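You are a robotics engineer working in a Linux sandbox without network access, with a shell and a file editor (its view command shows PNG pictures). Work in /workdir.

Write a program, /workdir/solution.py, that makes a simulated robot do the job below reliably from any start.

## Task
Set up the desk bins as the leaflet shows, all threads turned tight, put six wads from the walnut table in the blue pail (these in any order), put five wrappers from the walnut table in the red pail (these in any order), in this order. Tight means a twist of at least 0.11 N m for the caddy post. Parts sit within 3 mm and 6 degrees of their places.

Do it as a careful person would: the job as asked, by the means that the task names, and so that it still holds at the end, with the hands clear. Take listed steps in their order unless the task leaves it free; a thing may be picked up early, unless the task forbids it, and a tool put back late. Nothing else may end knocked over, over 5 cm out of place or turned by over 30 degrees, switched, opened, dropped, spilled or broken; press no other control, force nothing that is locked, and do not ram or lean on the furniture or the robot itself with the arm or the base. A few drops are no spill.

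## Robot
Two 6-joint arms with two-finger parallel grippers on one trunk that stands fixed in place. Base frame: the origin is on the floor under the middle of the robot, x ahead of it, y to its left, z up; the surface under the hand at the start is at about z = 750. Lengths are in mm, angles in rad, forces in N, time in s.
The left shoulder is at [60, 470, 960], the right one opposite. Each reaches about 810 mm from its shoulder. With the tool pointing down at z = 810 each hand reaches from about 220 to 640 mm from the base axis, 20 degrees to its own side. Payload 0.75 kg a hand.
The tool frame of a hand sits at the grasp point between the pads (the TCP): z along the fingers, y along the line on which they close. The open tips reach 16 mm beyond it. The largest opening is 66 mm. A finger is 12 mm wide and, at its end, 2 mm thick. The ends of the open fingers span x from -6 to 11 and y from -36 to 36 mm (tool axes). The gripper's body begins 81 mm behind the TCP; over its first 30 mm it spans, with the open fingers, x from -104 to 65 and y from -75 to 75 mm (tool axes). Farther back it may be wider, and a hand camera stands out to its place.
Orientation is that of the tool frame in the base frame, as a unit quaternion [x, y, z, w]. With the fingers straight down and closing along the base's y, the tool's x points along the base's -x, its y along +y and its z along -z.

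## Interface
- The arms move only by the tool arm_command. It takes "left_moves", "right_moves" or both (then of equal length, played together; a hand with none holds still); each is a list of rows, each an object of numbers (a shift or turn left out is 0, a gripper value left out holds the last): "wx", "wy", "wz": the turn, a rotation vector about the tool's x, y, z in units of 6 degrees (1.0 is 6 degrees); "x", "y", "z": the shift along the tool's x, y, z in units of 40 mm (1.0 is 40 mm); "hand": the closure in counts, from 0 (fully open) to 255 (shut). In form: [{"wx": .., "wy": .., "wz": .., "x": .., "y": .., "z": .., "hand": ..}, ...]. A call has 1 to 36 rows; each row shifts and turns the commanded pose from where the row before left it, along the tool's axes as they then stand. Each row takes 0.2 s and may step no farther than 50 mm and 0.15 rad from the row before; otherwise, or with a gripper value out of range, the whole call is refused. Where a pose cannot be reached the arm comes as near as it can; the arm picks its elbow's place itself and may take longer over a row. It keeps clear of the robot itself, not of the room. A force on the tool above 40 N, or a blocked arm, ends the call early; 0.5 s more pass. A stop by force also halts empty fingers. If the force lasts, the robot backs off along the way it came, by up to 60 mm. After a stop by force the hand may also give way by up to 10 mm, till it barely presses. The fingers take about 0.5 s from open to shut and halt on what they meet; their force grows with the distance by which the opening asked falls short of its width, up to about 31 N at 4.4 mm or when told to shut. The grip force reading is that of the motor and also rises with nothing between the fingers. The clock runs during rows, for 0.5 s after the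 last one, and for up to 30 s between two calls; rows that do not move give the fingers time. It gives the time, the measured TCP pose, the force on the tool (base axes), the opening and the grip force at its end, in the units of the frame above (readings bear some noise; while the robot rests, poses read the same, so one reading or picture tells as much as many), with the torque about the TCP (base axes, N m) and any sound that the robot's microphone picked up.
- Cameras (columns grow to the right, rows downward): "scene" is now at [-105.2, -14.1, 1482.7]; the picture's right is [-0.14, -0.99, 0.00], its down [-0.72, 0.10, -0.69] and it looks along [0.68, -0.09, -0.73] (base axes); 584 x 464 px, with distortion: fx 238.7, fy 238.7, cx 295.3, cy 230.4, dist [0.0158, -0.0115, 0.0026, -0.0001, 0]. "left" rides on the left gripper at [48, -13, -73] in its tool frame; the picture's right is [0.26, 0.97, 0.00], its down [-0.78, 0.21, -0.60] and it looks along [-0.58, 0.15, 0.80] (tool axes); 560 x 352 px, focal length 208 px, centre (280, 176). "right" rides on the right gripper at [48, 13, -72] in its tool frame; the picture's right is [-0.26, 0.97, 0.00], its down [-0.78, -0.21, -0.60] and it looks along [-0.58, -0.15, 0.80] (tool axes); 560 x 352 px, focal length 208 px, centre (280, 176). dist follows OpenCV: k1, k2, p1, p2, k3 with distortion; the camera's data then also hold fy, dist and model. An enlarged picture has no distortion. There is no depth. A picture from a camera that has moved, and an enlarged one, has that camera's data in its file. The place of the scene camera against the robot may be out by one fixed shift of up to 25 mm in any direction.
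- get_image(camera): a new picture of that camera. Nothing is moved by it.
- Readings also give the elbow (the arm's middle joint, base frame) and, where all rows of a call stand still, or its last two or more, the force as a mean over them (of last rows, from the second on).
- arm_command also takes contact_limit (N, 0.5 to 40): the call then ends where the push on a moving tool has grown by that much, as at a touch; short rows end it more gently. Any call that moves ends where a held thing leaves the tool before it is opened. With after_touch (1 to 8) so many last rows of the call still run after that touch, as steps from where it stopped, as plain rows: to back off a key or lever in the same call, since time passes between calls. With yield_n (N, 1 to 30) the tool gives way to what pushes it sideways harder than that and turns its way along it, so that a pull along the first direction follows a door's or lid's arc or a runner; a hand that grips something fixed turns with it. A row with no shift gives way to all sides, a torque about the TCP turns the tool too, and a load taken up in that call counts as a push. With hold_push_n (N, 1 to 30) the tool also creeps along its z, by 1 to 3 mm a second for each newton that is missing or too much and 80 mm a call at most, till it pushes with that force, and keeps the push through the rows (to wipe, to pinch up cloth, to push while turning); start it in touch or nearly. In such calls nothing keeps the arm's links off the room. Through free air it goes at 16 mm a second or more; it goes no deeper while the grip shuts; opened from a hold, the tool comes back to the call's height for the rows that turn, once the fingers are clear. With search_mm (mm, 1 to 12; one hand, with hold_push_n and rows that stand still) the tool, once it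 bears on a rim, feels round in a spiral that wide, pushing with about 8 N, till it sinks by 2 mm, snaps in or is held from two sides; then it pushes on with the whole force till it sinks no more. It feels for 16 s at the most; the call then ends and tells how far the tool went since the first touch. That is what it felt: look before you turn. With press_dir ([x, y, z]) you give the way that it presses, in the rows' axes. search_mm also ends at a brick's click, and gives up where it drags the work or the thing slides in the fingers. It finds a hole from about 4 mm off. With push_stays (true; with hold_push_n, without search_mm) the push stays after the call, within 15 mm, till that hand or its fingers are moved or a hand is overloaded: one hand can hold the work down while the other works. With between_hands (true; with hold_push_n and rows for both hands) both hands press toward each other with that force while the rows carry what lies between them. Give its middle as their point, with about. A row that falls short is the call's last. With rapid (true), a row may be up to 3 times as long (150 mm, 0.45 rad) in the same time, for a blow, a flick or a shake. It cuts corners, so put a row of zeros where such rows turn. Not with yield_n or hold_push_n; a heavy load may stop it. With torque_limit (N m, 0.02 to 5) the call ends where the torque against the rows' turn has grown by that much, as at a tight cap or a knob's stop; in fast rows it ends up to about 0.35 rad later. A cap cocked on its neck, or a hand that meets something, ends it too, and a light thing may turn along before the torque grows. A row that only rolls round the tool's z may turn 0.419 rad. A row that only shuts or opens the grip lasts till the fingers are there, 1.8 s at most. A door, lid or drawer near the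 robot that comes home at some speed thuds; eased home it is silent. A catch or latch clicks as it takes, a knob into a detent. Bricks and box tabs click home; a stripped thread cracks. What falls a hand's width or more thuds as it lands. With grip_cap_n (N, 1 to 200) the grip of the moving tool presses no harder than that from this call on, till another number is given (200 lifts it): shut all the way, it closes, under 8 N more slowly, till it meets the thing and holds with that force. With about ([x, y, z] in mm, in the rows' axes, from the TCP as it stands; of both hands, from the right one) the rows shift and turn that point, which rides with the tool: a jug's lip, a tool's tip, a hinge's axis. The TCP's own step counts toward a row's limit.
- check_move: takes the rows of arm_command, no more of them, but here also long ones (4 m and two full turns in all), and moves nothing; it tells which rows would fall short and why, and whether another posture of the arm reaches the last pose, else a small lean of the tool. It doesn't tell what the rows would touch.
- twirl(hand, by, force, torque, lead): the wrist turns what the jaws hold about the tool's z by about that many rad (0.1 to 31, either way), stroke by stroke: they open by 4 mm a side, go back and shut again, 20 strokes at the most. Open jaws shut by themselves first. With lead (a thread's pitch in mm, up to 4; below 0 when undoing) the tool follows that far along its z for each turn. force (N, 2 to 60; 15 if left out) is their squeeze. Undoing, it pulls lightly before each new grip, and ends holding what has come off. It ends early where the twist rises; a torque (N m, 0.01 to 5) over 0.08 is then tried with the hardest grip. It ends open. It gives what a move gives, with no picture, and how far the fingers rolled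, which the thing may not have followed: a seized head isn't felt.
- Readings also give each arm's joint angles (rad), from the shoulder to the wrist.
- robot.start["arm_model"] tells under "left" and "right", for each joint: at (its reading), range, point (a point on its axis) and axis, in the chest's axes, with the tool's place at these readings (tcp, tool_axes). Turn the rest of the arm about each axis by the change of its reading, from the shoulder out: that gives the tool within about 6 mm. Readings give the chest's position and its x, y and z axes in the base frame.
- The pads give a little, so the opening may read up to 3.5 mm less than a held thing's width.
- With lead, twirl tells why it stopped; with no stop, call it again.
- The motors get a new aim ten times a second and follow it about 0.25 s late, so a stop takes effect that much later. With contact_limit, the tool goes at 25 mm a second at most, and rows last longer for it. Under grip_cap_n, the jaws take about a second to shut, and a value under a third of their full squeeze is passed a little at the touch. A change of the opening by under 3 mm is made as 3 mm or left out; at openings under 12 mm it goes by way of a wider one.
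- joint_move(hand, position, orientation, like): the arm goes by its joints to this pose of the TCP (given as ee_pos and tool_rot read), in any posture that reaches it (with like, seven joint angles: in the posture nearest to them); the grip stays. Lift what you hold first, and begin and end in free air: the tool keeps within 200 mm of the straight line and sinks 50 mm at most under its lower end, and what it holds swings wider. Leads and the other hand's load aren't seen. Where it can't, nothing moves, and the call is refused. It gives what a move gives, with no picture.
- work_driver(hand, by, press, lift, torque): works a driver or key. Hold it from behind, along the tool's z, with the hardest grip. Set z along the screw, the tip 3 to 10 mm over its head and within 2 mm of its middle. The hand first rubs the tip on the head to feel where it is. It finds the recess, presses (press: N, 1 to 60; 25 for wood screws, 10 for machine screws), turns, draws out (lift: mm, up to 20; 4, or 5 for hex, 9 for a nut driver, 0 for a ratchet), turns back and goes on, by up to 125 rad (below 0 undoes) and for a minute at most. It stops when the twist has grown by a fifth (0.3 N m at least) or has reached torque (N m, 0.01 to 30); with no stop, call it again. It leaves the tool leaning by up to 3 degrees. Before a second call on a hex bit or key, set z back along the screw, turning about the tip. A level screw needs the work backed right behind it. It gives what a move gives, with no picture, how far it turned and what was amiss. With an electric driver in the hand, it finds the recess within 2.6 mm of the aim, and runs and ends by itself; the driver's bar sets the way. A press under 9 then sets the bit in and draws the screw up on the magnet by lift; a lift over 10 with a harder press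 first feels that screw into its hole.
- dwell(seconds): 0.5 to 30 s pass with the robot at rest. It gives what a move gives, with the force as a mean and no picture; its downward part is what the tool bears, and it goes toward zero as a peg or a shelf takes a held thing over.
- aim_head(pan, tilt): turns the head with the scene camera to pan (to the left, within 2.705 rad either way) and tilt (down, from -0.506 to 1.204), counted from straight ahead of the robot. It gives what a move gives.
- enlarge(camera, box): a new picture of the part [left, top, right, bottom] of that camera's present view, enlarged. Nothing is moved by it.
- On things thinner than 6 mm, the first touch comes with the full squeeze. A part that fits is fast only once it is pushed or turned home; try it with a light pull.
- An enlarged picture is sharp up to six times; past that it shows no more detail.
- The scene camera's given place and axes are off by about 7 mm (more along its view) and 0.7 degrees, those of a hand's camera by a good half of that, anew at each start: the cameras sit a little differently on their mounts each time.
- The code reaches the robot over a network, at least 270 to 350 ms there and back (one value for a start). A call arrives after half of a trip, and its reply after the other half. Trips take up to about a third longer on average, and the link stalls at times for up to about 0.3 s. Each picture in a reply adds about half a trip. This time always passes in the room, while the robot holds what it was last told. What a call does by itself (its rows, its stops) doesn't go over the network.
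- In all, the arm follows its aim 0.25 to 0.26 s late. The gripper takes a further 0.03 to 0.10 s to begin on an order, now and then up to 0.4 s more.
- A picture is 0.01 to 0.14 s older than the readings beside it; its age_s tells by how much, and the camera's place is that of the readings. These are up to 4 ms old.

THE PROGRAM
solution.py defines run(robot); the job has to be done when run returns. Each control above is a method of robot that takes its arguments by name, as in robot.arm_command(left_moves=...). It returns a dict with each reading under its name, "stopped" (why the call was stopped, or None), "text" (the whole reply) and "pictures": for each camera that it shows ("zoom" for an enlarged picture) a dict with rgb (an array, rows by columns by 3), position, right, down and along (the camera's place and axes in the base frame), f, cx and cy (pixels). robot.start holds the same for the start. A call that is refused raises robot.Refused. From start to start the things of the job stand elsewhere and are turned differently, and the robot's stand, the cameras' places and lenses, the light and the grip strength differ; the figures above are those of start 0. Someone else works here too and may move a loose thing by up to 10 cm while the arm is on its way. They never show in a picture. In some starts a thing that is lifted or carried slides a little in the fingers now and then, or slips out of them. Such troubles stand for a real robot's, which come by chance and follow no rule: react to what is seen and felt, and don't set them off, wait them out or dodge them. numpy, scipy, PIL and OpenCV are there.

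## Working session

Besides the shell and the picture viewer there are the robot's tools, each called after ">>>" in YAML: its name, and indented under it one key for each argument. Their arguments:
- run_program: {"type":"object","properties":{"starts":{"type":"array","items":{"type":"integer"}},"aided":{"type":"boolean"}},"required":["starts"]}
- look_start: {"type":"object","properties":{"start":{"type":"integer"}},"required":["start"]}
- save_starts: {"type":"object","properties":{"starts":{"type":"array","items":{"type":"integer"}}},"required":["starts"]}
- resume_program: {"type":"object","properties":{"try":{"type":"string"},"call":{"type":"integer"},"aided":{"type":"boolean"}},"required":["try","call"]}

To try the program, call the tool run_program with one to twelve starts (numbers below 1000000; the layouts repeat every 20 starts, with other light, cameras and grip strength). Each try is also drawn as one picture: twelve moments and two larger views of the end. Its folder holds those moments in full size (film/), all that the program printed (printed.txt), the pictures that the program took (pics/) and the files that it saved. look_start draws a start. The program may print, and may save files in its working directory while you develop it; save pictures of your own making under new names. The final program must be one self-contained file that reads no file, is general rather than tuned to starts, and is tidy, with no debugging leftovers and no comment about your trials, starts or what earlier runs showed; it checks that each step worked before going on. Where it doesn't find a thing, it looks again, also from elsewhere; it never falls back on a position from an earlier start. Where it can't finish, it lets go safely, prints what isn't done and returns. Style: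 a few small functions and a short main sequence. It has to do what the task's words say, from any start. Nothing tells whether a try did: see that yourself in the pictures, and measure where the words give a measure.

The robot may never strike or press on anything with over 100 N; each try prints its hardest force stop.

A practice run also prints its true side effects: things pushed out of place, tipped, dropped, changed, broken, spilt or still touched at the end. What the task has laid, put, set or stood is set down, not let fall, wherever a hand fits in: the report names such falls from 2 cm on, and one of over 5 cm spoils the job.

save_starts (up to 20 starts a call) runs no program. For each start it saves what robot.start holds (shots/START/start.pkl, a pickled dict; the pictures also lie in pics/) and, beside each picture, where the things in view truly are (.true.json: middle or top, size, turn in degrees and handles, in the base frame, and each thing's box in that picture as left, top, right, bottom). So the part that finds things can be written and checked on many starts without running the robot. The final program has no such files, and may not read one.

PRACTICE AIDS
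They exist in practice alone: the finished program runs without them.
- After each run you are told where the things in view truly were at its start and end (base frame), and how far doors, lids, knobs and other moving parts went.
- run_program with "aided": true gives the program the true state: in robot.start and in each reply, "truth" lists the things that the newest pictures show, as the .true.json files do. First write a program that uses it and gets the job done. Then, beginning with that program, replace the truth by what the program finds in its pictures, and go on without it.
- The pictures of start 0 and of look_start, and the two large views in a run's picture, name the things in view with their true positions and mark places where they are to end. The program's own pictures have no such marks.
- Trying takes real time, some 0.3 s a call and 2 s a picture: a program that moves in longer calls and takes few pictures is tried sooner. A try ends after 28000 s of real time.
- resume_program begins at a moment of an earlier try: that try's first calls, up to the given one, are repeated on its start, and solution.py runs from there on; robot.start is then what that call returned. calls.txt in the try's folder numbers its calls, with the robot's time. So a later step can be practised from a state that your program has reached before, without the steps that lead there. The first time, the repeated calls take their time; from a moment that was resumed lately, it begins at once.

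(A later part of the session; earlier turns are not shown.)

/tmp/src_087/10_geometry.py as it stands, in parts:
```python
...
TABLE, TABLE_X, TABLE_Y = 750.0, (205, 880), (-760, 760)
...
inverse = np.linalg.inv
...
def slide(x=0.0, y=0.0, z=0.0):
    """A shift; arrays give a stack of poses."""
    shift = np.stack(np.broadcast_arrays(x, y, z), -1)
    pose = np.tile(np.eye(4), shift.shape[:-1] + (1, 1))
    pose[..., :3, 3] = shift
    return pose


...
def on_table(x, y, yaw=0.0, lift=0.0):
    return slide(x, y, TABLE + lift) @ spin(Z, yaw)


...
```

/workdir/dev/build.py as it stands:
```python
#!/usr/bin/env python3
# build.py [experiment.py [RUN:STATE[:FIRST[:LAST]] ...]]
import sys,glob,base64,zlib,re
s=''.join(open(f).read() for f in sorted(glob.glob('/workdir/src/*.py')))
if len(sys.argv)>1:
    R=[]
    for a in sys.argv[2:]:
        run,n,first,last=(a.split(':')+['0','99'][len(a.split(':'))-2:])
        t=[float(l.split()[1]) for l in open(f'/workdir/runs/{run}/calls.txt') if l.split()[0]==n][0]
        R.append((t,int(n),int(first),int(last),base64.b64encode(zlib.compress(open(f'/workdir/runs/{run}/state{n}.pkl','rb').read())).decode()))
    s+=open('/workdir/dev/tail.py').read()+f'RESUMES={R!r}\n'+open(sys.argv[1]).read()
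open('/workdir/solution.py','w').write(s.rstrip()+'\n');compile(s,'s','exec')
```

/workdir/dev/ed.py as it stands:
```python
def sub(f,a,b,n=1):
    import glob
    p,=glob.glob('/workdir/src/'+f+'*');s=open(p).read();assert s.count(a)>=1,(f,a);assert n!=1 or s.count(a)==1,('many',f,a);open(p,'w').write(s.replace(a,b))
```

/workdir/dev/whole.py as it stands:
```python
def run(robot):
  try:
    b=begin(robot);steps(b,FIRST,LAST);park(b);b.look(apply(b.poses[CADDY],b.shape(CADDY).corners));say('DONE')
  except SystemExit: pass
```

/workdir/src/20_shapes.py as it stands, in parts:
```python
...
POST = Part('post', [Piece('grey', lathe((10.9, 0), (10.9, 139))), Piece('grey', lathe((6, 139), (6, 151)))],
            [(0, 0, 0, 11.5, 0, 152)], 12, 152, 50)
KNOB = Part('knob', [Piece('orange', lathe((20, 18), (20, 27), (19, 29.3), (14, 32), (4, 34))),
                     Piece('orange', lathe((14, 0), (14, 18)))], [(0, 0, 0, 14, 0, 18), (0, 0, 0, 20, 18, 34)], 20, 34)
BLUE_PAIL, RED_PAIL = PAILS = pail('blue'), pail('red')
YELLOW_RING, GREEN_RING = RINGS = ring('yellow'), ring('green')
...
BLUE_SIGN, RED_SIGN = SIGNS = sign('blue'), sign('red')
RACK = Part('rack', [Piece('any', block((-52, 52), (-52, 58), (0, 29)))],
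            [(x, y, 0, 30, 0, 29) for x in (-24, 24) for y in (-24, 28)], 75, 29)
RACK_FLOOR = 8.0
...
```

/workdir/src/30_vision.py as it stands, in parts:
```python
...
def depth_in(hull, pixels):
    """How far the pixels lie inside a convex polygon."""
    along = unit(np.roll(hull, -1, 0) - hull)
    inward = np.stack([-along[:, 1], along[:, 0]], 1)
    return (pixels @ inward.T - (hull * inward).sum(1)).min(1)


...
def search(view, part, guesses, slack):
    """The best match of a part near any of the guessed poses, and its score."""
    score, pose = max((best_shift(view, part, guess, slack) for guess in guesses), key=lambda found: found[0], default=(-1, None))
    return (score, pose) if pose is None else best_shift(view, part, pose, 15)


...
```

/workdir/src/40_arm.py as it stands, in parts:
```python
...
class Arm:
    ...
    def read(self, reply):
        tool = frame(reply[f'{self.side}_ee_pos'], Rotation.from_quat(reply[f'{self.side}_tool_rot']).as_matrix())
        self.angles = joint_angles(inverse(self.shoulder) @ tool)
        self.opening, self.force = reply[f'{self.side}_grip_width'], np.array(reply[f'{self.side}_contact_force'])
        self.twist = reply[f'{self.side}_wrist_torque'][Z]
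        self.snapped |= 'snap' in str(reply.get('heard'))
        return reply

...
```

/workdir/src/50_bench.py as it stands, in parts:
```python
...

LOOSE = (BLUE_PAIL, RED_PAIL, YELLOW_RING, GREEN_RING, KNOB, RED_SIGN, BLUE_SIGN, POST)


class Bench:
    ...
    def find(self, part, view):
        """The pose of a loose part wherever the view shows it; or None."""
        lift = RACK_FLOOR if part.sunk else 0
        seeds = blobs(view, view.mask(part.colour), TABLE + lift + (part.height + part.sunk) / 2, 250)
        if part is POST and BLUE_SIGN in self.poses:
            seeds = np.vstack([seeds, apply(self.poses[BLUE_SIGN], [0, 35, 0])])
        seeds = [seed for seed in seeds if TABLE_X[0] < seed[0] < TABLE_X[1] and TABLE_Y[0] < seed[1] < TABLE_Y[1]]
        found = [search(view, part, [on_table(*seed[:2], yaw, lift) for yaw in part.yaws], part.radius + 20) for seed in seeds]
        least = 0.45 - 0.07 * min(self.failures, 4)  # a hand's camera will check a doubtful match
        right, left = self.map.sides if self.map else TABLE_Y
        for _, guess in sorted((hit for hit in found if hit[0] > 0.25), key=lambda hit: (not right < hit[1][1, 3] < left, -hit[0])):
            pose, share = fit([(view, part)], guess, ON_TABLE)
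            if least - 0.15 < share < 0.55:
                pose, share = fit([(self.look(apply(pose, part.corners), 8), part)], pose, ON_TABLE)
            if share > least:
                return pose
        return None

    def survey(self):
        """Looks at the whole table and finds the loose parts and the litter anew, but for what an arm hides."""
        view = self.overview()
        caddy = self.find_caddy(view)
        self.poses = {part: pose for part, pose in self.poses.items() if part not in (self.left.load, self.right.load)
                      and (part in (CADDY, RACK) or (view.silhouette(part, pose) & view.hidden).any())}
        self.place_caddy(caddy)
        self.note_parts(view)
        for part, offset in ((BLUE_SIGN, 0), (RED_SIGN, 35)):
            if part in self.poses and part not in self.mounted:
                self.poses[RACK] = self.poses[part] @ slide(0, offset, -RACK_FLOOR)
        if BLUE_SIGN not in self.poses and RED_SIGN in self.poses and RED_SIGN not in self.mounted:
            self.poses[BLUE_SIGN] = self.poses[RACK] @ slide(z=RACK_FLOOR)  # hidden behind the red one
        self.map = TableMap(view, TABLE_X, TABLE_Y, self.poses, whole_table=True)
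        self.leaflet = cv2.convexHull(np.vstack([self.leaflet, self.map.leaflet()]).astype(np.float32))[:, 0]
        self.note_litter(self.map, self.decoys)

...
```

```bash
cd /workdir && python3 - <<'E'
exec(open('dev/ed.py').read())
sub('50',"""LOOSE = (BLUE_PAIL, RED_PAIL, YELLOW_RING, GREEN_RING, KNOB, RED_SIGN, BLUE_SIGN, POST)
""","""LOOSE = (BLUE_PAIL, RED_PAIL, YELLOW_RING, GREEN_RING, KNOB, RED_SIGN, BLUE_SIGN, POST)
IN_RACK = {BLUE_SIGN: slide(z=RACK_FLOOR), RED_SIGN: slide(0, -35, RACK_FLOOR)}
""")
sub('50',"""        seeds = [seed for seed in seeds if TABLE_X[0] < seed[0] < TABLE_X[1] and TABLE_Y[0] < seed[1] < TABLE_Y[1]]
        found = [search(view, part, [on_table(*seed[:2], yaw, lift) for yaw in part.yaws], part.radius + 20) for seed in seeds]
""","""        seeds = seeds[depth_in(self.leaflet, seeds[:, :2]) < 30]  # the leaflet has drawings of the parts
        seeds = [seed for seed in seeds if TABLE_X[0] < seed[0] < TABLE_X[1] and TABLE_Y[0] < seed[1] < TABLE_Y[1]]
        found = [search(view, part, [on_table(*seed[:2], yaw, lift) for yaw in part.yaws], part.radius + 20) for seed in seeds]
        if part in IN_RACK and RACK in self.poses:  # a pale sign may give no patch
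            found.append((0.3, self.poses[RACK] @ IN_RACK[part]))
""")
sub('50',"""        for part, offset in ((BLUE_SIGN, 0), (RED_SIGN, 35)):
            if part in self.poses and part not in self.mounted:
                self.poses[RACK] = self.poses[part] @ slide(0, offset, -RACK_FLOOR)
""","""        for sign, slot in IN_RACK.items():
            if sign in self.poses and sign not in self.mounted:
                self.poses[RACK] = self.poses[sign] @ inverse(slot)
""")
sub('50',"self.poses[RACK] @ slide(z=RACK_FLOOR)  # hidden","self.poses[RACK] @ IN_RACK[BLUE_SIGN]  # hidden")
E
python3 dev/build.py dev/whole.py; cat dev/rs.sh; grep checkpoint runs/093_start187/trace.txt | tail -5; cat src/70_handling.py
```

```text
#!/bin/bash
# rs.sh RUN:STATE:FIRST[:LAST] ...
python3 dev/build.py dev/whole.py "$@"
[720] checkpoint trouble 720
[726] checkpoint trouble 726
[732] checkpoint trouble 732
[738] checkpoint trouble 738
[738] checkpoint failed 738
# ---------------------------------------------------------------- taking and setting down

STAND_OFF, HEADROOM = 65.0, 40.0  # room for the hand to draw back where it takes a thing, and where it puts it
IN_HAND, SLIPPED = np.array([4, 4, 4, 0.006, 0.006, 0.006]), np.array([1.5, 1.5, 4, 0.02, 0.02, 0.02])
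SWIVELS, TIPS = spin(Y, np.array([0, -12, 12, -25, 25]) * DEG), spin(X, np.array([-18, 18, -32, 32]) * DEG)
SLIPS = (slide(z=np.arange(0, 21, 5))[:, None] @ spin(Y, np.array([0, -4, 4, -8, 8, -12, 12, -18, 18]) * DEG)).reshape(-1, 4, 4)
LEANS, UPRIGHT = np.arange(-60, 61, 10) * DEG, np.zeros(1)
ALL_ROUND, ACROSS = np.arange(0, 360, 15) * DEG, np.arange(-30, 31, 10) * DEG
MID_PAD = slide(x=-2.3)  # a curved wall turns in the fingers unless it meets the pads in their middle


@dataclass(eq=False)
class Grips:
    """Poses of the tool in a part's frame, the opening to come with, the widths that mean a hold, and each pose's drawback."""
    poses: np.ndarray
    opening: float
    widths: tuple
    drawbacks: np.ndarray = 0.0
    sweep: bool = False
    margin: float = 3.0

    @property
    def costs(self):
        return self.drawbacks + 1.5 * np.arccos(np.clip(-self.poses[:, 2, 2], -1, 1)) ** 2

    def upright(self):
        return Grips(self.poses[self.poses[:, 2, 2] < -0.99], self.opening, self.widths)


def from_above(places, leans=LEANS):
    """Tool poses at these places that close along their y, either way round, and lean about it."""
    return (np.reshape(places, (-1, 1, 1, 4, 4)) @ DOWN @ spin(Z, np.array([[0], [np.pi]])) @ spin(Y, leans)).reshape(-1, 4, 4)


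def all_round(radius, z, slope=0.0):
    return spin(Z, ALL_ROUND) @ slide(0, radius, z) @ spin(X, -slope)


def resting(poses, opening, height):
    """The tool poses, raised till the lower fingertip is at this height."""
    tips = apply(poses, block((-3.5, 8), (-opening / 2 - 2, opening / 2 + 2), (16,)))
    return slide(z=height - tips[..., 2].min(1)) @ poses


def litter_grips(turns, leans):
    turn, offset = block(turns, (-5, 0, 5)).T
    poses = resting(from_above(slide(offset) @ spin(Z, turn), leans), 66, 2.5)
    return Grips(poses, 66, (12, 58), np.repeat(0.8 * turn ** 2 + abs(offset) / 30, 2 * len(leans)), sweep=True)


def sign_grips(side):
    """By an upper corner, with the hand leaning far out to that side and its camera low."""
    poses = slide(25 * side, 0, 41) @ spin(Z, np.pi * (side > 0)) @ DOWN @ spin(Y, np.array([-52, -56, -60]) * DEG)
    return Grips(poses, 13, (1.5, 7), np.array([1, 0, 0]), margin=0)


GRIPS = {'pail': Grips(from_above(all_round(56.2, 113, 4.4 * DEG)) @ MID_PAD, 30, (0.3, 10)),
         'ring': Grips(resting(from_above(all_round(57.6, 0)), 0, 3), 34, (5, 16)),
         'knob': Grips(from_above(all_round(0, 24)[:12], LEANS[1:-1]), 62, (33, 43)),
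         'post': Grips(from_above(all_round(0, 92)[:12], LEANS[2:-2]), 46, (17, 25)),
         'sign': sign_grips(1),
         'wad': litter_grips(np.arange(-90, 76, 15) * DEG, LEANS),
         'wrapper': litter_grips(ACROSS, UPRIGHT)}
ASLANT = litter_grips(ACROSS, LEANS)  # a last resort, as leaning fingers have a poor hold of a wrapper


def grips_of(part):
    return BY_ONE_WALL if part is CADDY else GRIPS[part.name.split()[-1]]


def merits(bench, arm, part, place, grips, wanted, room=HEADROOM):
    """How well each wanted grip serves with the part at this place; minus infinity where it does not."""
    merit = np.full(len(grips.poses), -np.inf)
    rows = np.flatnonzero(wanted)
    angles = arm.angles_for(place @ grips.poses[rows, None] @ slide(z=[0, -25, -room]))
    free = leeway(angles).min(1) * (np.ptp(angles, axis=1).max(1) < 1)
    rows, angles, free = rows[free > 0.02], angles[free > 0.02], free[free > 0.02]
    gaps = bench.room({part: place}).clearance(arm, angles, grips.opening, enough=12).reshape(-1, 3).min(1)
    merit[rows] = np.where(gaps > grips.margin, gaps / 12 + 2 * np.minimum(free, 0.3), -np.inf)
    return merit


def choose(bench, part, grips, arms, places=None, start=None):
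    """The best arm, grip and place for taking the part from where it is, or from start, to one of the places; or None."""
    options = []
    for arm in arms:
        merit = merits(bench, arm, part, bench.poses[part] if start is None else start, grips, np.ones(len(grips.poses)), STAND_OFF)
        merit += bench.vary(0.15, len(merit)) - grips.costs
        best = np.isfinite(merit) & (merit >= np.sort(merit)[-min(len(merit), 400 // len([0] if places is None else places) + 20)])
        for place in [None] if places is None else places:
            total = merit if place is None else merit + merits(bench, arm, part, place, grips, best)
            options.append((total.max(), arm, grips.poses[total.argmax()], place))
    merit, *choice = max(options, key=lambda option: option[0])
    return choice if np.isfinite(merit) else None


def choose_along(bench, part, grips, track):
    """The best arm and grip for leading the part along a track of poses; or None."""
    options = []
    for arm in bench.arms:
        jumps = abs(np.diff(arm.angles_for(track[:, None] @ grips.poses), axis=0)).max((0, 2))
        merit = np.where(jumps < 0.6, bench.vary(0.15, len(jumps)) - grips.costs, -np.inf)
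        for place in track:
            merit += 2 * merits(bench, arm, part, place, grips, np.isfinite(merit), STAND_OFF) / len(track)
        options.append((merit.max(), arm, grips.poses[merit.argmax()]))
    merit, *choice = max(options, key=lambda option: option[0])
    return choice if np.isfinite(merit) else None


def measure_litter(bench, arm, piece):
    """The pose of a piece of litter by the hand's camera, or None; what was taken for a second piece at that spot is forgotten."""
    guess, span = bench.poses[piece], np.array([-75, 75])
    table_map = TableMap(arm.look(apply(guess, circle(70, 10))), guess[0, 3] + span, guess[1, 3] + span, bench.kit())
    found = [pose for name, pose in table_map.litter(bench.leaflet) if name == piece.name]
    if not found:
        bench.decoys.append(guess)
        return None
    pose = min(found, key=lambda pose: distance(pose, guess))
    for other in bench.litter('wad', 'wrapper'):
        if other is not piece and distance(bench.poses[other], pose) < 30:
            del bench.poses[other]
    return on_table(*pose[:2, 3], yaw_of(guess) + (piece.name == 'wrapper') * wrap(2 * (yaw_of(pose) - yaw_of(guess))) / 2)


def examine(bench, arm, part):
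    """Measures a part with the hand's camera; tells whether it was where it had been thought to be."""
    guess = bench.poses[part]
    if part.name in ('wad', 'wrapper'):
        pose = measure_litter(bench, arm, part)
    else:
        view, shape = arm.look(apply(guess, part.corners * [1.2, 1.2, 1])), bench.shape(part)
        if part in SIGNS:  # the hand's camera sees it edge on, and tells only how far ahead it is
            pose = match(bench.look(apply(guess, circle(60, 20))), shape, guess)
            pose = pose if pose is None else fit([(view, shape)], pose, AHEAD, (6, 3, 1.5))[0]
        else:
            pose = match(view, in_any_colour(shape) if bench.failures % 4 == 3 and part is not CADDY else shape, guess)
    if pose is None:
        if part is not CADDY:
            del bench.poses[part]
        raise Trouble(f'the {part.name} is no longer where it was')
    bench.poses[part] = pose
    return distance(pose, guess) < 15 and abs(wrap(yaw_of(pose) - yaw_of(guess))) < 20 * DEG


def sweep_up(arm):
    """Shuts the fingers gently with their tips on the table, to catch a thing that is widest at its foot."""
    step = arm.angles_for(slide(z=-2) @ arm.pose) - arm.angles
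    for _ in range(10):
        if arm.force[Z] < 5.5:
            arm.send([arm.aim + step])
    arm.grip(0, grip_cap_n=12)
    arm.relax()


def approach(bench, arm, part, grip):
    """Brings the open hand before the part and looks at it; gives False if it has moved and must be thought over."""
    park(bench, but=arm)
    arm.grip(66)
    travel(bench, arm, arm.angles_for(bench.poses[part] @ grip @ slide(z=-STAND_OFF)))
    return examine(bench, arm, part)


def close_in(bench, arm, part, grips, grip):
    """Brings the fingers round the part and shuts them; gives False if it has moved."""
    if not approach(bench, arm, part, grip) or leeway(arm.angles_for(bench.poses[part] @ grip)) < 0:
        return False
    tool = bench.poses[part] @ grip
    arm.grip(grips.opening)
    arm.go(tool @ slide(z=-28))
    arm.settle(tool @ slide(z=-28), 3.5 if grips.sweep else 1.5)
    arm.go(tool, 8, contact_limit=10)
    if np.linalg.norm(change_between(arm.pose, tool)[:3]) > (13 if grips.sweep else 7):
        arm.go(tool @ slide(z=-STAND_OFF))
        raise Trouble(f'the fingers met something on their way to the {part.name}')
    if grips.sweep:
        sweep_up(arm)
    arm.load, arm.load_pose = part, inverse(arm.pose) @ bench.poses.pop(part)
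    arm.grip(0, grip_cap_n=20 if grips.sweep else 200)
    if not grips.widths[0] < arm.opening < grips.widths[1]:
        release(bench, arm, grips.opening)
        raise Trouble(f'the fingers missed the {part.name}')
    return True


def take(bench, arm, part, grips, grip):
    if not close_in(bench, arm, part, grips, grip):
        return False
    start = arm.pose
    stopped = arm.go(slide(z=15) @ start, 6)
    if stopped or arm.opening < grips.widths[0]:
        if stopped:
            arm.go(start, 6, contact_limit=8)
        release(bench, arm, grips.opening)
        raise Trouble(f'the {part.name} did not come up')
    if part.sunk:
        arm.go(slide(z=part.sunk + 15) @ start, 10)
    return True


def between(start, end, count=12):
    return np.array([nudged(start, share * change_between(start, end)) for share in np.linspace(0, 1, count)])


def lead_to(bench, part, grips, goal):
    """Slides the part to the goal without lifting it; gives False if no grip serves all the way."""
    choice = choose_along(bench, part, grips, between(bench.poses[part], goal))
    if choice and close_in(bench, choice[0], part, grips, choice[1]):
        arm = choice[0]
        arm.follow(arm.angles_for(between(arm.pose @ arm.load_pose, goal) @ inverse(arm.load_pose)), 12)
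        if part is CADDY:
            arm.insist(holding(arm, goal))
        release(bench, arm, grips.opening)
        bench.poses[part] = goal
    return bool(choice)


def release(bench, arm, opening):
    """Lets go of the load where it is and backs out."""
    arm.relax()
    bench.poses[arm.load], arm.load = arm.pose @ arm.load_pose, None
    arm.back_out(opening)


def strain(arm, pose):
    """How unlikely it is that the load has come to this pose: it swivels between the pads more readily than it slides or tips."""
    moved = change_between(np.eye(4), inverse(arm.pose) @ pose @ inverse(arm.load_pose))
    return 0.05 + np.linalg.norm(moved[:3]) / 120 + 0.7 * np.hypot(moved[3], moved[5]) + 0.15 * abs(moved[4])


def locate_load(bench, arm, sunk=0.0):
    """Measures how the part lies in the hand, with the hand's camera and the scene camera together."""
    part, guess = replace(arm.load, sunk=sunk), arm.pose @ arm.load_pose
    corners = apply(guess, part.corners * 1.2)
    if arm.load in (KNOB, POST):  # their gloss takes on other colours
        part = in_any_colour(part)
    sights = [(arm.look(corners), part)]
    if arm.load is not KNOB:  # which the hand hides from the scene camera
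        sights.append((bench.look(corners), part))
    pose, share = fit(sights, guess, IN_HAND, (4, 3, 2, 1.2))
    moves, spread, reaches = [*SWIVELS, *TIPS] if arm.load in RINGS else SWIVELS, FREE, (12, 8, 4, 2, 1.2)
    if arm.load is POST:  # dark among dark things, it is found only from a close guess
        moves, spread, reaches = SLIPS, SLIPPED, (4, 3, 2, 1.2)
    for move in moves if share < 0.8 else ():
        other, better = fit(sights, arm.pose @ move @ arm.load_pose, spread, reaches)
        merit = max(better - strain(arm, other), min(better - 0.2, 0.4) * (arm.load in RINGS))
        if merit > share:
            pose, share = other, merit
    if share < 0.35:
        raise Trouble(f'the {part.name} is not seen in the hand')
    arm.load_pose = inverse(arm.pose) @ pose


def holding(arm, place, above=0.0):
    """The tool's pose that has the load so far above a place."""
    return slide(z=above) @ place @ inverse(arm.load_pose)


def set_down(bench, arm, place):
    opening = grips_of(arm.load).opening
    travel(bench, arm, arm.angles_for(holding(arm, place, 22)))
    if arm.load in LOOSE:
        with contextlib.suppress(Trouble):
            locate_load(bench, arm)
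        arm.go(holding(arm, place, 12))
    arm.go(holding(arm, place, -1.5 if arm.load in LOOSE else 7), 8, contact_limit=8)
    release(bench, arm, opening)


def free_spots(bench, part, near, keep_out=None):
    """Bare places on the table for the part, the nearest to a point first."""
    spots = bench.map.bare_spots(min(part.radius + 12, 70))
    points = np.insert(spots, 2, TABLE + 10, axis=1)[:, None]
    spots = spots[bench.room({part: None}).gaps(points, 120, 0)[:, 0] > part.radius + 22]
    spots = spots[(spots[:, 0] > PLATFORM_X + part.radius + 25) & (spots[:, 0] < 700)]
    if keep_out is not None:
        spots = spots[depth_in(keep_out, spots) < -part.radius]
    return spots[np.argsort(np.linalg.norm(spots - near, axis=1))]


def shift_to(bench, part, spots, suits):
    """Moves the part to the first of the spots where it can be put so that it suits; gives False if there is none."""
    start, grips, refused = bench.poses[part], replace(grips_of(part), opening=max(grips_of(part).opening, 44)), []
    arms = [arm for arm in bench.arms if choose(bench, part, grips, [arm])]
    for spot in spots if arms else ():
        if len(refused) < 25 and all(np.linalg.norm(spot - other) > 35 for other in refused):
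            places = [place for place in on_table(*spot, yaw_of(start) + ALL_ROUND[::3]) if suits(place)]
            choice = choose(bench, part, grips, arms, places) if places else None
            if choice:
                arm, grip, place = choice
                if take(bench, arm, part, grips, grip):
                    set_down(bench, arm, place)
                return True
            refused.append(spot)
    return False


def stays_clear(room, track, points):
    """Tells whether these points, led along a track of poses, keep off all things or come no nearer to them."""
    gaps = room.gaps(apply(track, points), table=0).min(1)
    return gaps.min() > min(gaps[0] - 2, 8)


def in_easy_reach(arm, spots, farthest=540):
    away = np.linalg.norm(spots - arm.shoulder[:2, 3], axis=1)
    return (away > 270) & (away < farthest)


def pick_for(bench, part, grips, arm, places=None):
    """Takes the part with a grip that serves for one of the places, setting it down on the way if need be."""
    for _ in range(5):
        if arm.load is part:
            return
        if part not in bench.poses:
            look_for(bench, part)
        choice = choose(bench, part, grips, [arm], places)
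        if choice:
            take(bench, arm, part, grips, choice[1])
            continue
        for farthest in () if part.sunk else (540, 600, 660, 700):
            spots = free_spots(bench, part, bench.poses[part][:2, 3])
            spots = spots[in_easy_reach(arm, spots, farthest)]
            if shift_to(bench, part, spots, lambda place: choose(bench, part, grips, [arm], places, place)):
                break
        else:
            raise Trouble(f'there is no way to take the {part.name}')
    raise Trouble(f'the {part.name} could not be taken')


def best_place(bench, arm, places):
    """The place that is best to reach with the load as it is held."""
    grip = Grips(inverse(arm.load_pose)[None], grips_of(arm.load).opening, ())
    return max(places, key=lambda place: max(merits(bench, arm, arm.load, place, grip, [True])[0], -9)
               - 0.2 * abs(arm.angles_for(holding(arm, place)) - arm.angles).max())


def put_aside(bench, arm):
    """Sets the load down on a free spot."""
    travel(bench, arm, arm.home)
    bench.survey()
    spots = free_spots(bench, arm.load, arm.pose[:2, 3] + bench.vary(60, 2))
    spots = spots[in_easy_reach(arm, spots, 620)]
    places = [place for spot in spots[::1 + len(spots) // 8] for place in on_table(*spot, ALL_ROUND[::3])]
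    if not places:
        raise Trouble(f'there is no room for the {arm.load.name}')
    set_down(bench, arm, best_place(bench, arm, places))


def hand_over(bench, giver, taker, grips, meeting, place):
    """The taker takes the giver's load in the air, with a grip that serves for the place."""
    part = giver.load
    travel(bench, giver, giver.angles_for(holding(giver, meeting)))
    locate_load(bench, giver)
    giver.go(holding(giver, meeting))
    giver.settle(holding(giver, meeting), 1.5)
    bench.poses[part] = giver.pose @ giver.load_pose
    choice = choose(bench, part, grips, [taker], place[None])
    if not (choice and close_in(bench, taker, part, grips, choice[1])):
        raise Trouble(f'the {part.name} cannot be handed over')
    release(bench, giver, grips.opening)
    del bench.poses[part]
```

```bash
cd /workdir && cat src/85_litter.py src/20_shapes.py; python3 dev/tables.py 093
```

```text
# ---------------------------------------------------------------- the litter

DEPTHS = np.arange(-45, 46, 5)
SWING = np.outer(np.linspace(25, 0, 18) * DEG, [1, 0, 0, 0, 0, 0])


def way_into(bench, arm, pail, opening):
    """Joint angles that bring the load over the pail, the tool's pose in its mouth, and how deep it can go with this opening.

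    The arm swings in from behind the bins and low over the rim, so that the load passes over no other pail.
    """
    mouth, room = seat(bench, pail) @ slide(z=124), bench.room()
    lean, roll = block(np.array([0, 8, 13, 16, 19, 22, 28, 36]) * DEG, ALL_ROUND).T
    tools = slide(*mouth[:3, 3]) @ spin(Z, arm.bearing(mouth)) @ DOWN @ spin(Y, -lean) @ spin(Z, roll)
    angles = arm.angles_for(tools[:, None] @ slide(z=DEPTHS))
    gaps = room.clearance(arm, angles, opening, load_points(arm), 8).reshape(len(tools), -1)
    steps = ((leeway(angles) > 0.05) & (gaps > 6)).cumprod(1).sum(1)
    swings = arm.angles_for(clear_of_knob(bench, mouth) @ inverse(mouth) @ tools @ slide(z=DEPTHS[0]))[:, None] + arm.sign * SWING
    spare = room.clearance(arm, swings, arm.opening, load_points(arm), 16).reshape(len(tools), -1).min(1)
    clear = (spare > 7) & (leeway(swings).min(1) > 0.02)
    best = np.argmax(np.where(steps > 6, steps + 0.6 * spare * clear - 0.5 * abs(angles[:, 0, 5] - arm.angles[5]), -99))
    if steps[best] <= 6:
        raise Trouble(f'the {arm.side} hand does not reach into the {pail.name}')
    return swings[best] if clear[best] else angles[best, :1], tools[best], DEPTHS[steps[best] - 1]


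def put_in_pail(bench, arm, pail):
    """Lowers the load into the pail as far as the fingers have room, and lets go."""
    opening = min(arm.opening + 10, 66)
    way, mouth, depth = way_into(bench, arm, pail, opening)
    park(bench)
    try:
        travel(bench, arm, *way)
        mouth = check_caddy(bench, arm) @ mouth
        arm.go(mouth @ slide(z=depth), 10)
    except Trouble:
        if arm.load or distance(arm.pose, mouth) > 60:
            raise
        return  # what slips out over the pail falls into it
    arm.grip(opening)
    arm.load = None
    arm.go(mouth @ slide(z=-35))
    arm.grip(66)


def take_nearest(bench, name, grips, arms):
    """Goes for the nearest piece of this kind that the first arm can take, or else the second; gives False if there is none."""
    for arm in arms:
        for piece in sorted(bench.litter(name), key=lambda piece: distance(bench.poses[piece], arm.shoulder)):
            choice = choose(bench, piece, grips, [arm])
            if choice:
                take(bench, arm, piece, grips, choice[1])
                return True
    return False


def tackle(bench, name, pail):
    """Takes a known piece of this kind, or rakes one to where it can be taken; gives False if there is none."""
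    arms = bench.arms if pail is BLUE_PAIL else bench.arms[::-1]
    return (take_nearest(bench, name, GRIPS[name], arms)
            or bench.failures % 3 < 2 and any(rake_free(bench, piece) for piece in bench.litter(name))
            or take_nearest(bench, name, ASLANT, arms))


def seek(bench, name, pail, lookouts):
    """Looks for a piece to tackle: with the scene camera, and then with the hands' cameras from the lookouts."""
    look_round(bench)
    for lookout in lookouts:
        if tackle(bench, name, pail):
            return True
        look_down_on(bench, lookout)
    return tackle(bench, name, pail)


def loaded_arm(bench):
    return next((arm for arm in bench.arms if arm.load), None)


def bin_piece(bench, name, pail):
    for _ in range(8):
        if loaded_arm(bench):
            return put_in_pail(bench, loaded_arm(bench), pail)
        if not (tackle(bench, name, pail) or seek(bench, name, pail, LOOKOUTS)):
            bench.decoys.clear()
            raise Trouble(f'no further {name} is to be had')
    raise Trouble(f'the {name} could not be taken')


def bin_strays(bench, name, pail):
    """Looks the table over, also behind the bins, for pieces of this kind that have not stayed in the pail."""
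    for _ in range(8):
        if loaded_arm(bench):
            put_in_pail(bench, loaded_arm(bench), pail)
        elif not seek(bench, name, pail, LOOKOUTS[:1]):
            return
    raise Trouble(f'a {name} is still on the table')


# ---------------------------------------------------------------- the parts of the kit

@dataclass(eq=False)
class Piece:
    """A convex piece of one colour, given by its corners.

    A flat piece with a window shows within that window, where no later piece hides it.
    The colour 'lit' stands for a grey top that is lighter than the wall below its edge;
    a 'cover' hides what is behind it, but its own outline is not relied on.
    """
    colour: str
    corners: np.ndarray
    window: np.ndarray = None
    hole: bool = False

    def moved(self, pose):
        return replace(self, corners=apply(pose, self.corners), window=None if self.window is None else apply(pose, self.window))

    def above(self, level):
        return np.maximum(self.corners, [-np.inf, -np.inf, level])


@dataclass(eq=False)
class Part:
    """Its frame lies in the middle of its foot, with z up and -y to its front.

    Tubes (x, y, middle radius, half thickness, bottom, top) are the room that a hand has to leave it.
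    The lowest mm of it, up to sunk, may be hidden by what it stands in.
    """
    name: str
    pieces: list
    tubes: list
    radius: float
    height: float
    sunk: float = 0.0
    yaws: tuple = (0.0,)

    @property
    def colour(self):
        return self.pieces[0].colour

    @property
    def corners(self):
        return np.vstack([piece.corners for piece in self.pieces])

    @property
    def round(self):
        return all(x == y == 0 for x, y, *_ in self.tubes)


WELL_X, WELL_Y, WELL_TOP, SLOT_Y, SLOT_TOP, PLATE = 80.0, 14.0, 30.0, -60.5, 21.7, 8.0


def in_any_colour(part):
    return replace(part, pieces=[replace(piece, colour='any') if piece.window is None else piece for piece in part.pieces])


def with_lit_top(corners):
    return [Piece('grey', corners), Piece('lit', corners[corners[:, 2] == corners[:, 2].max()], window=corners)]


def caddy_pieces():
    pieces = with_lit_top(np.vstack([lathe((14.8, 0), (14.8, PLATE), x=x, y=y) for x in (-135, 135) for y in (-58.8, 58.8)]))
    for x in (-WELL_X, WELL_X):
        pieces += with_lit_top(block((x - 40, x + 40), (SLOT_Y - 7.5, SLOT_Y + 7.5), (PLATE, SLOT_TOP)))
    for colour, x in (('blue', -WELL_X), ('red', WELL_X)):
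        pieces += with_lit_top(lathe((56.8, PLATE), (56.8, WELL_TOP), x=x, y=WELL_Y))
        pieces.append(Piece(colour, circle(30, PLATE + 0.4, x, WELL_Y), window=circle(51, WELL_TOP, x, WELL_Y)))
    return pieces


def caddy_tubes():
    tubes = [(x, y, 0, 42, 0, PLATE) for x in (-112, -56, 0, 56, 112) for y in (-36, 36)] + [(0, WELL_Y, 0, 5, 0, 30)]
    for x in (-WELL_X, WELL_X):
        tubes += [(x, WELL_Y, 54.5, 2.5, 0, 30)] + [(x + along, SLOT_Y, 0, 8, 0, 22) for along in (-33, -16, 0, 16, 33)]
    return tubes


def pail(colour):
    tubes = [(0, 0, 50.5, 2, 0, 45), (0, 0, 53.5, 2, 45, 85), (0, 0, 56.2, 1.8, 85, 120)]
    return Part(f'{colour} pail', [Piece(colour, lathe((46, 0), (49, 2.7), (58, 120)))], tubes, 58, 120)


def ring(colour):
    pieces = [Piece(colour, lathe((62.8, 0), (62.8, 10.3), (61, 15.5))),
              Piece(colour, circle(52.4, 15), window=circle(58, 0), hole=True)]
    return Part(f'{colour} ring', pieces, [(0, 0, 57.7, 5.3, 0, 16)], 63, 16)


def sign(colour):
    return Part(f'{colour} sign', [Piece(colour, block((-34.8, 34.8), (-2, 2), (0, 41.8)))],
                [(x, 0, 0, 2, 0, 42) for x in np.linspace(-33, 33, 9)], 35, 42, 22, tuple(np.arange(-180, 0, 10) * DEG))


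def scrap(name):
    """A piece of litter; its x is its long way."""
    length, width, height = (45, 36, 26) if name == 'wad' else (66, 40, 20)
    tubes = [(x * (length - width) / 2, 0, 0, width / 2, 0, height) for x in (-1, 1)]
    corners = block((-length / 2, length / 2), (-width / 2, width / 2), (0, height))
    return Part(name, [Piece('any', corners)], tubes, length / 2 + 3, height)


CADDY = Part('caddy', caddy_pieces(), caddy_tubes(), 165, 30, PLATE - 0.5)
POST = Part('post', [Piece('grey', lathe((10.9, 0), (10.9, 139))), Piece('grey', lathe((6, 139), (6, 151)))],
            [(0, 0, 0, 11.5, 0, 152)], 12, 152, 50)
KNOB = Part('knob', [Piece('orange', lathe((20, 18), (20, 27), (19, 29.3), (14, 32), (4, 34))),
                     Piece('orange', lathe((14, 0), (14, 18)))], [(0, 0, 0, 14, 0, 18), (0, 0, 0, 20, 18, 34)], 20, 34)
BLUE_PAIL, RED_PAIL = PAILS = pail('blue'), pail('red')
YELLOW_RING, GREEN_RING = RINGS = ring('yellow'), ring('green')
RING_OF = dict(zip(PAILS, RINGS))
BLUE_SIGN, RED_SIGN = SIGNS = sign('blue'), sign('red')
RACK = Part('rack', [Piece('any', block((-52, 52), (-52, 58), (0, 29)))],
            [(x, y, 0, 30, 0, 29) for x in (-24, 24) for y in (-24, 28)], 75, 29)
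RACK_FLOOR = 8.0
OWL = ((-5, 52, 13, 11, 1), (-13.3, 74.5, 9, 9.5, 1), (0.8, 74.5, 9, 9.5, 1),  # belly and eyes: degrees from the pail's front,
       (-13, 75, 4, 4.5, 0.4), (0.2, 75, 4, 4.5, 0.4))  # height, half width, half height, paleness
SEATS = {POST: slide(0, WELL_Y, 16), KNOB: slide(0, WELL_Y, 156),
         BLUE_PAIL: slide(-WELL_X, WELL_Y, PLATE), RED_PAIL: slide(WELL_X, WELL_Y, PLATE),
         YELLOW_RING: slide(-WELL_X, WELL_Y, 116), GREEN_RING: slide(WELL_X, WELL_Y, 116),
         BLUE_SIGN: slide(-WELL_X, SLOT_Y, PLATE), RED_SIGN: slide(WELL_X, SLOT_Y, PLATE)}


def hidden_foot(part):
    """How much of a part's foot may be hidden when it is in its seat."""
    return max(WELL_TOP - SEATS[part][2, 3], 0)


def assembly(mounted):
    """The caddy and the parts on it as one shape; those that have play in their seats only cover it."""
    pieces = [Piece(piece.colour if part in (POST, KNOB) else 'cover', apply(SEATS[part], piece.corners))
              for part in SEATS if part in mounted for piece in part.pieces if not piece.hole]
    return replace(CADDY, pieces=CADDY.pieces + pieces)
```

View /tmp/m.png

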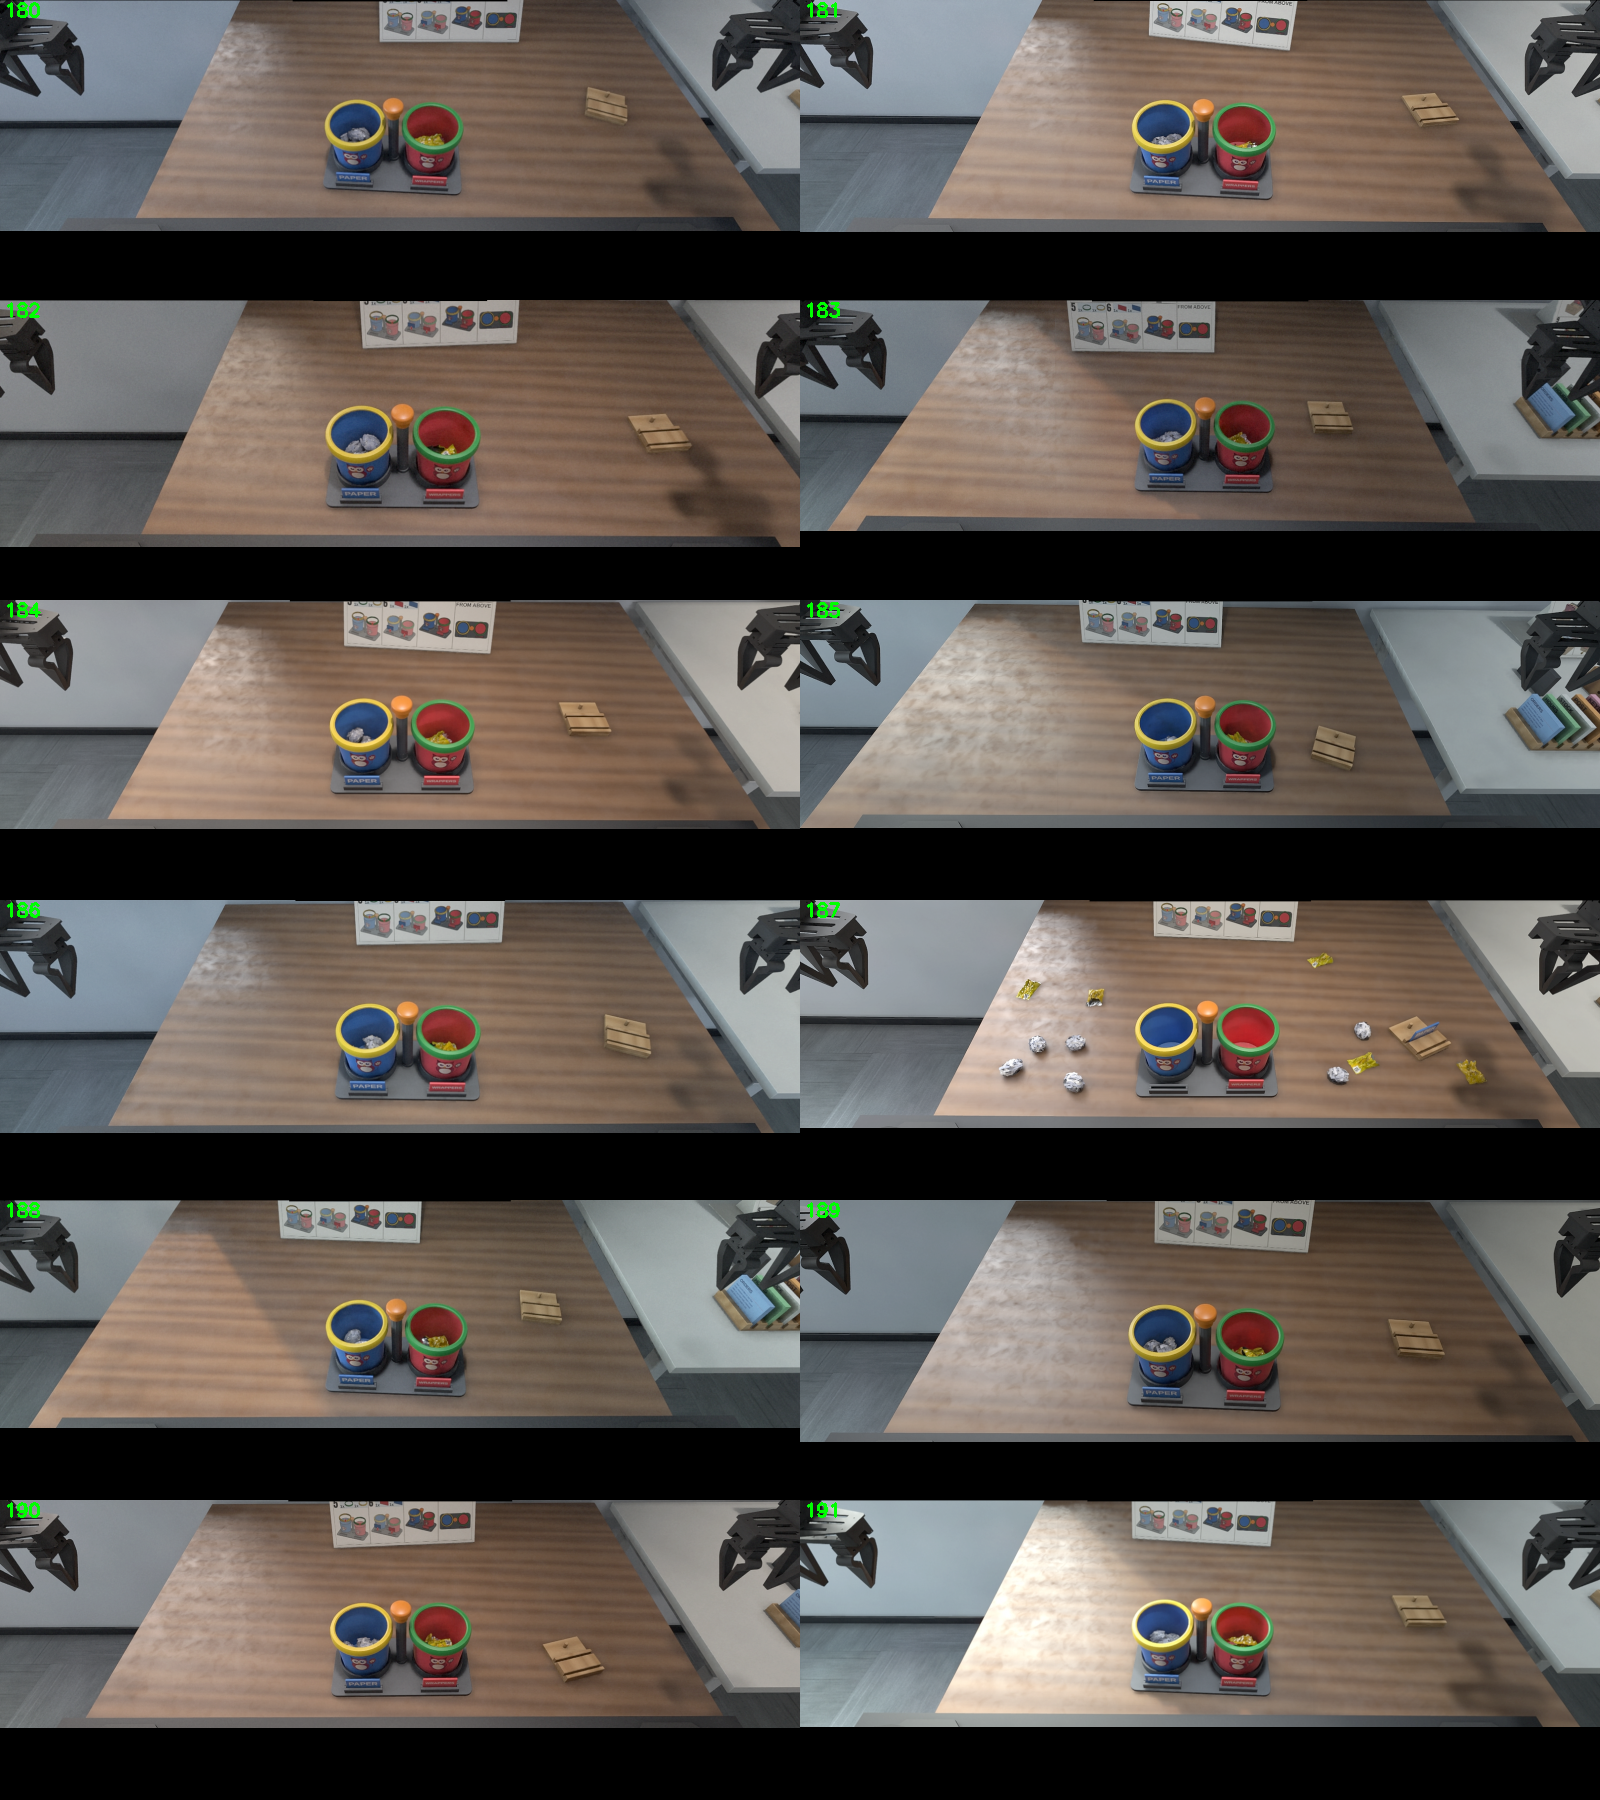

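```bash
cd /workdir && bash dev/rs.sh 093_start187:606:16:17; grep -n "checkpoint" runs/093_start187/trace.txt | sed -n 14,22p; grep -n -i "trouble\|stopped" runs/093_start182/trace.txt | head; grep -n -i "trouble" runs/093_start185/trace.txt | head
```

```text
762:[565] checkpoint snap the green ring home 565
772:[569] checkpoint check the owls 569
821:[606] checkpoint put the red sign in 606
826:[606] checkpoint trouble 606
865:[643] checkpoint trouble 643
906:[682] checkpoint trouble 682
916:[690] checkpoint trouble 690
924:[696] checkpoint trouble 696
932:[702] checkpoint trouble 702
64:[72]    arm_c r n=1 {'grip_cap_n': 20} p=[279.9 -92.4 769.1] F=[1.4 1.  3.7] w=36.6 T=-0.01 t=115.2 stopped in row 1 (right hand): the force on the tool passed its limit at 40 N (the readings are from after the stop); the commanded pose is now the measured one
66:[73]    arm_c r n=4  p=[280.3 -93.  781.7] F=[ 1.4  0.8 -2.3] w=14.6 T=0.02 t=116.8 stopped in row 4 (right hand): the held thing left the tool; the commanded pose is now the measured one
71:[75] ## trouble fetch_caddy 1 : the wrapper has slipped out of the fingers
72:[75] checkpoint trouble 75
114:[105]    arm_c r n=4 {'contact_limit': 10} p=[ 317.7 -174.1  765.6] F=[-1.4 -1.   1.9] w=66.0 T=0.0 t=172.6 stopped in row 4 (right hand): the force on the tool changed by as much as was asked; the commanded pose now lies on the row's line, as far along as the tool got
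335:[262]    arm_c r n=20 {'torque_limit': 0.06} p=[356.7  -0.2 856.4] F=[-0.2  2.3  1.1] w=20.7 T=-0.11 t=486.0 stopped in row 10 (right hand): the torque grew by the amount asked; the commanded pose is now the measured one
426:[324]    arm_c l n=5 {'contact_limit': 10} p=[645.1 138.8 855.1] F=[ 7.2 -4.4  0.2] w=29.9 T=0.04 t=583.1 stopped in row 5 (left hand): the force on the tool changed by as much as was asked; the commanded pose now lies on the row's line, as far along as the tool got
770:[553] ## trouble mount yellow ring . : the yellow ring does not go into its place
771:[553] checkpoint trouble 553
1251:[888] ## trouble bin_strays wad blue pail : the wad is no longer where it was
1402:[972] ## trouble bin_piece wrapper red pail : the wrapper could not be taken
1403:[972] checkpoint trouble 972
```

>>> resume_program:
  try: "093_start187"
  call: 606

```text
start 187: the program ran to its end; ended at 1120 s after 64 calls; force stops 0; side effects: none; picture: runs/094_start187/film.png
truly, at the start (base frame, mm): bin caddy middle [610.0, -118.0, 765.0], turned -90.0 degrees; blue pail middle [613.0, 124.0, 810.0], turned -83.0 degrees; blue sign middle [416.0, -510.0, 779.0], turned -65.0 degrees; red pail middle [559.0, -351.0, 810.0], turned 179.0 degrees; red sign middle [384.0, -525.0, 779.0], turned -65.0 degrees; caddy post middle [448.0, -496.0, 834.0], turned 115.0 degrees; carrying knob middle [292.0, -17.0, 767.0], turned 162.0 degrees; yellow pail ring middle [744.0, 297.0, 758.0], turned 163.0 degrees; green pail ring middle [685.0, -541.0, 758.0], turned 146.0 degrees; wad middle [371.0, 25.0, 763.0], turned 140.0 degrees; wad middle [422.0, 138.0, 763.0], turned -146.0 degrees; wad middle [310.0, -293.0, 763.0], turned 75.0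 degrees; wad middle [392.0, 293.0, 762.0], turned -84.0 degrees; wad middle [489.0, 64.0, 761.0], turned -12.0 degrees; wad middle [439.0, -302.0, 762.0], turned -151.0 degrees; wrapper middle [459.0, -159.0, 760.0], turned -77.0 degrees
truly, at the end (base frame, mm): bin caddy middle [332.0, -6.0, 765.0], turned -90.0 degrees; blue pail middle [346.0, 74.0, 818.0], turned -89.0 degrees; blue sign middle [271.0, 73.0, 779.0], turned -90.0 degrees; red pail middle [346.0, -87.0, 818.0], turned -91.0 degrees; red sign middle [272.0, -86.0, 779.0], turned -90.0 degrees; caddy post middle [346.0, -6.0, 842.0], turned 10.0 degrees; carrying knob middle [346.0, -6.0, 923.0], turned -63.0 degrees; yellow pail ring middle [346.0, 74.0, 874.0], turned 167.0 degrees; green pail ring middle [346.0, -87.0, 874.0], turned -122.0 degrees; wad middle [288.0, 272.0, 763.0], turned -128.0 degrees; blue pail top [346.0, 74.0, 762.0], turned -89.0 degrees; wad middle [386.0, 378.0, 763.0], turned -149.0 degrees; wad middle [325.0, 417.0, 761.0], turned 121.0 degrees; wad middle [435.0, -381.0, 762.0], turned 167.0 degrees; wad middle [392.0, 293.0, 762.0], turned -84.0 degrees; wrapper middle [348.0, -363.0, 760.0], turned -69.0 degrees
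[670] DONE
```

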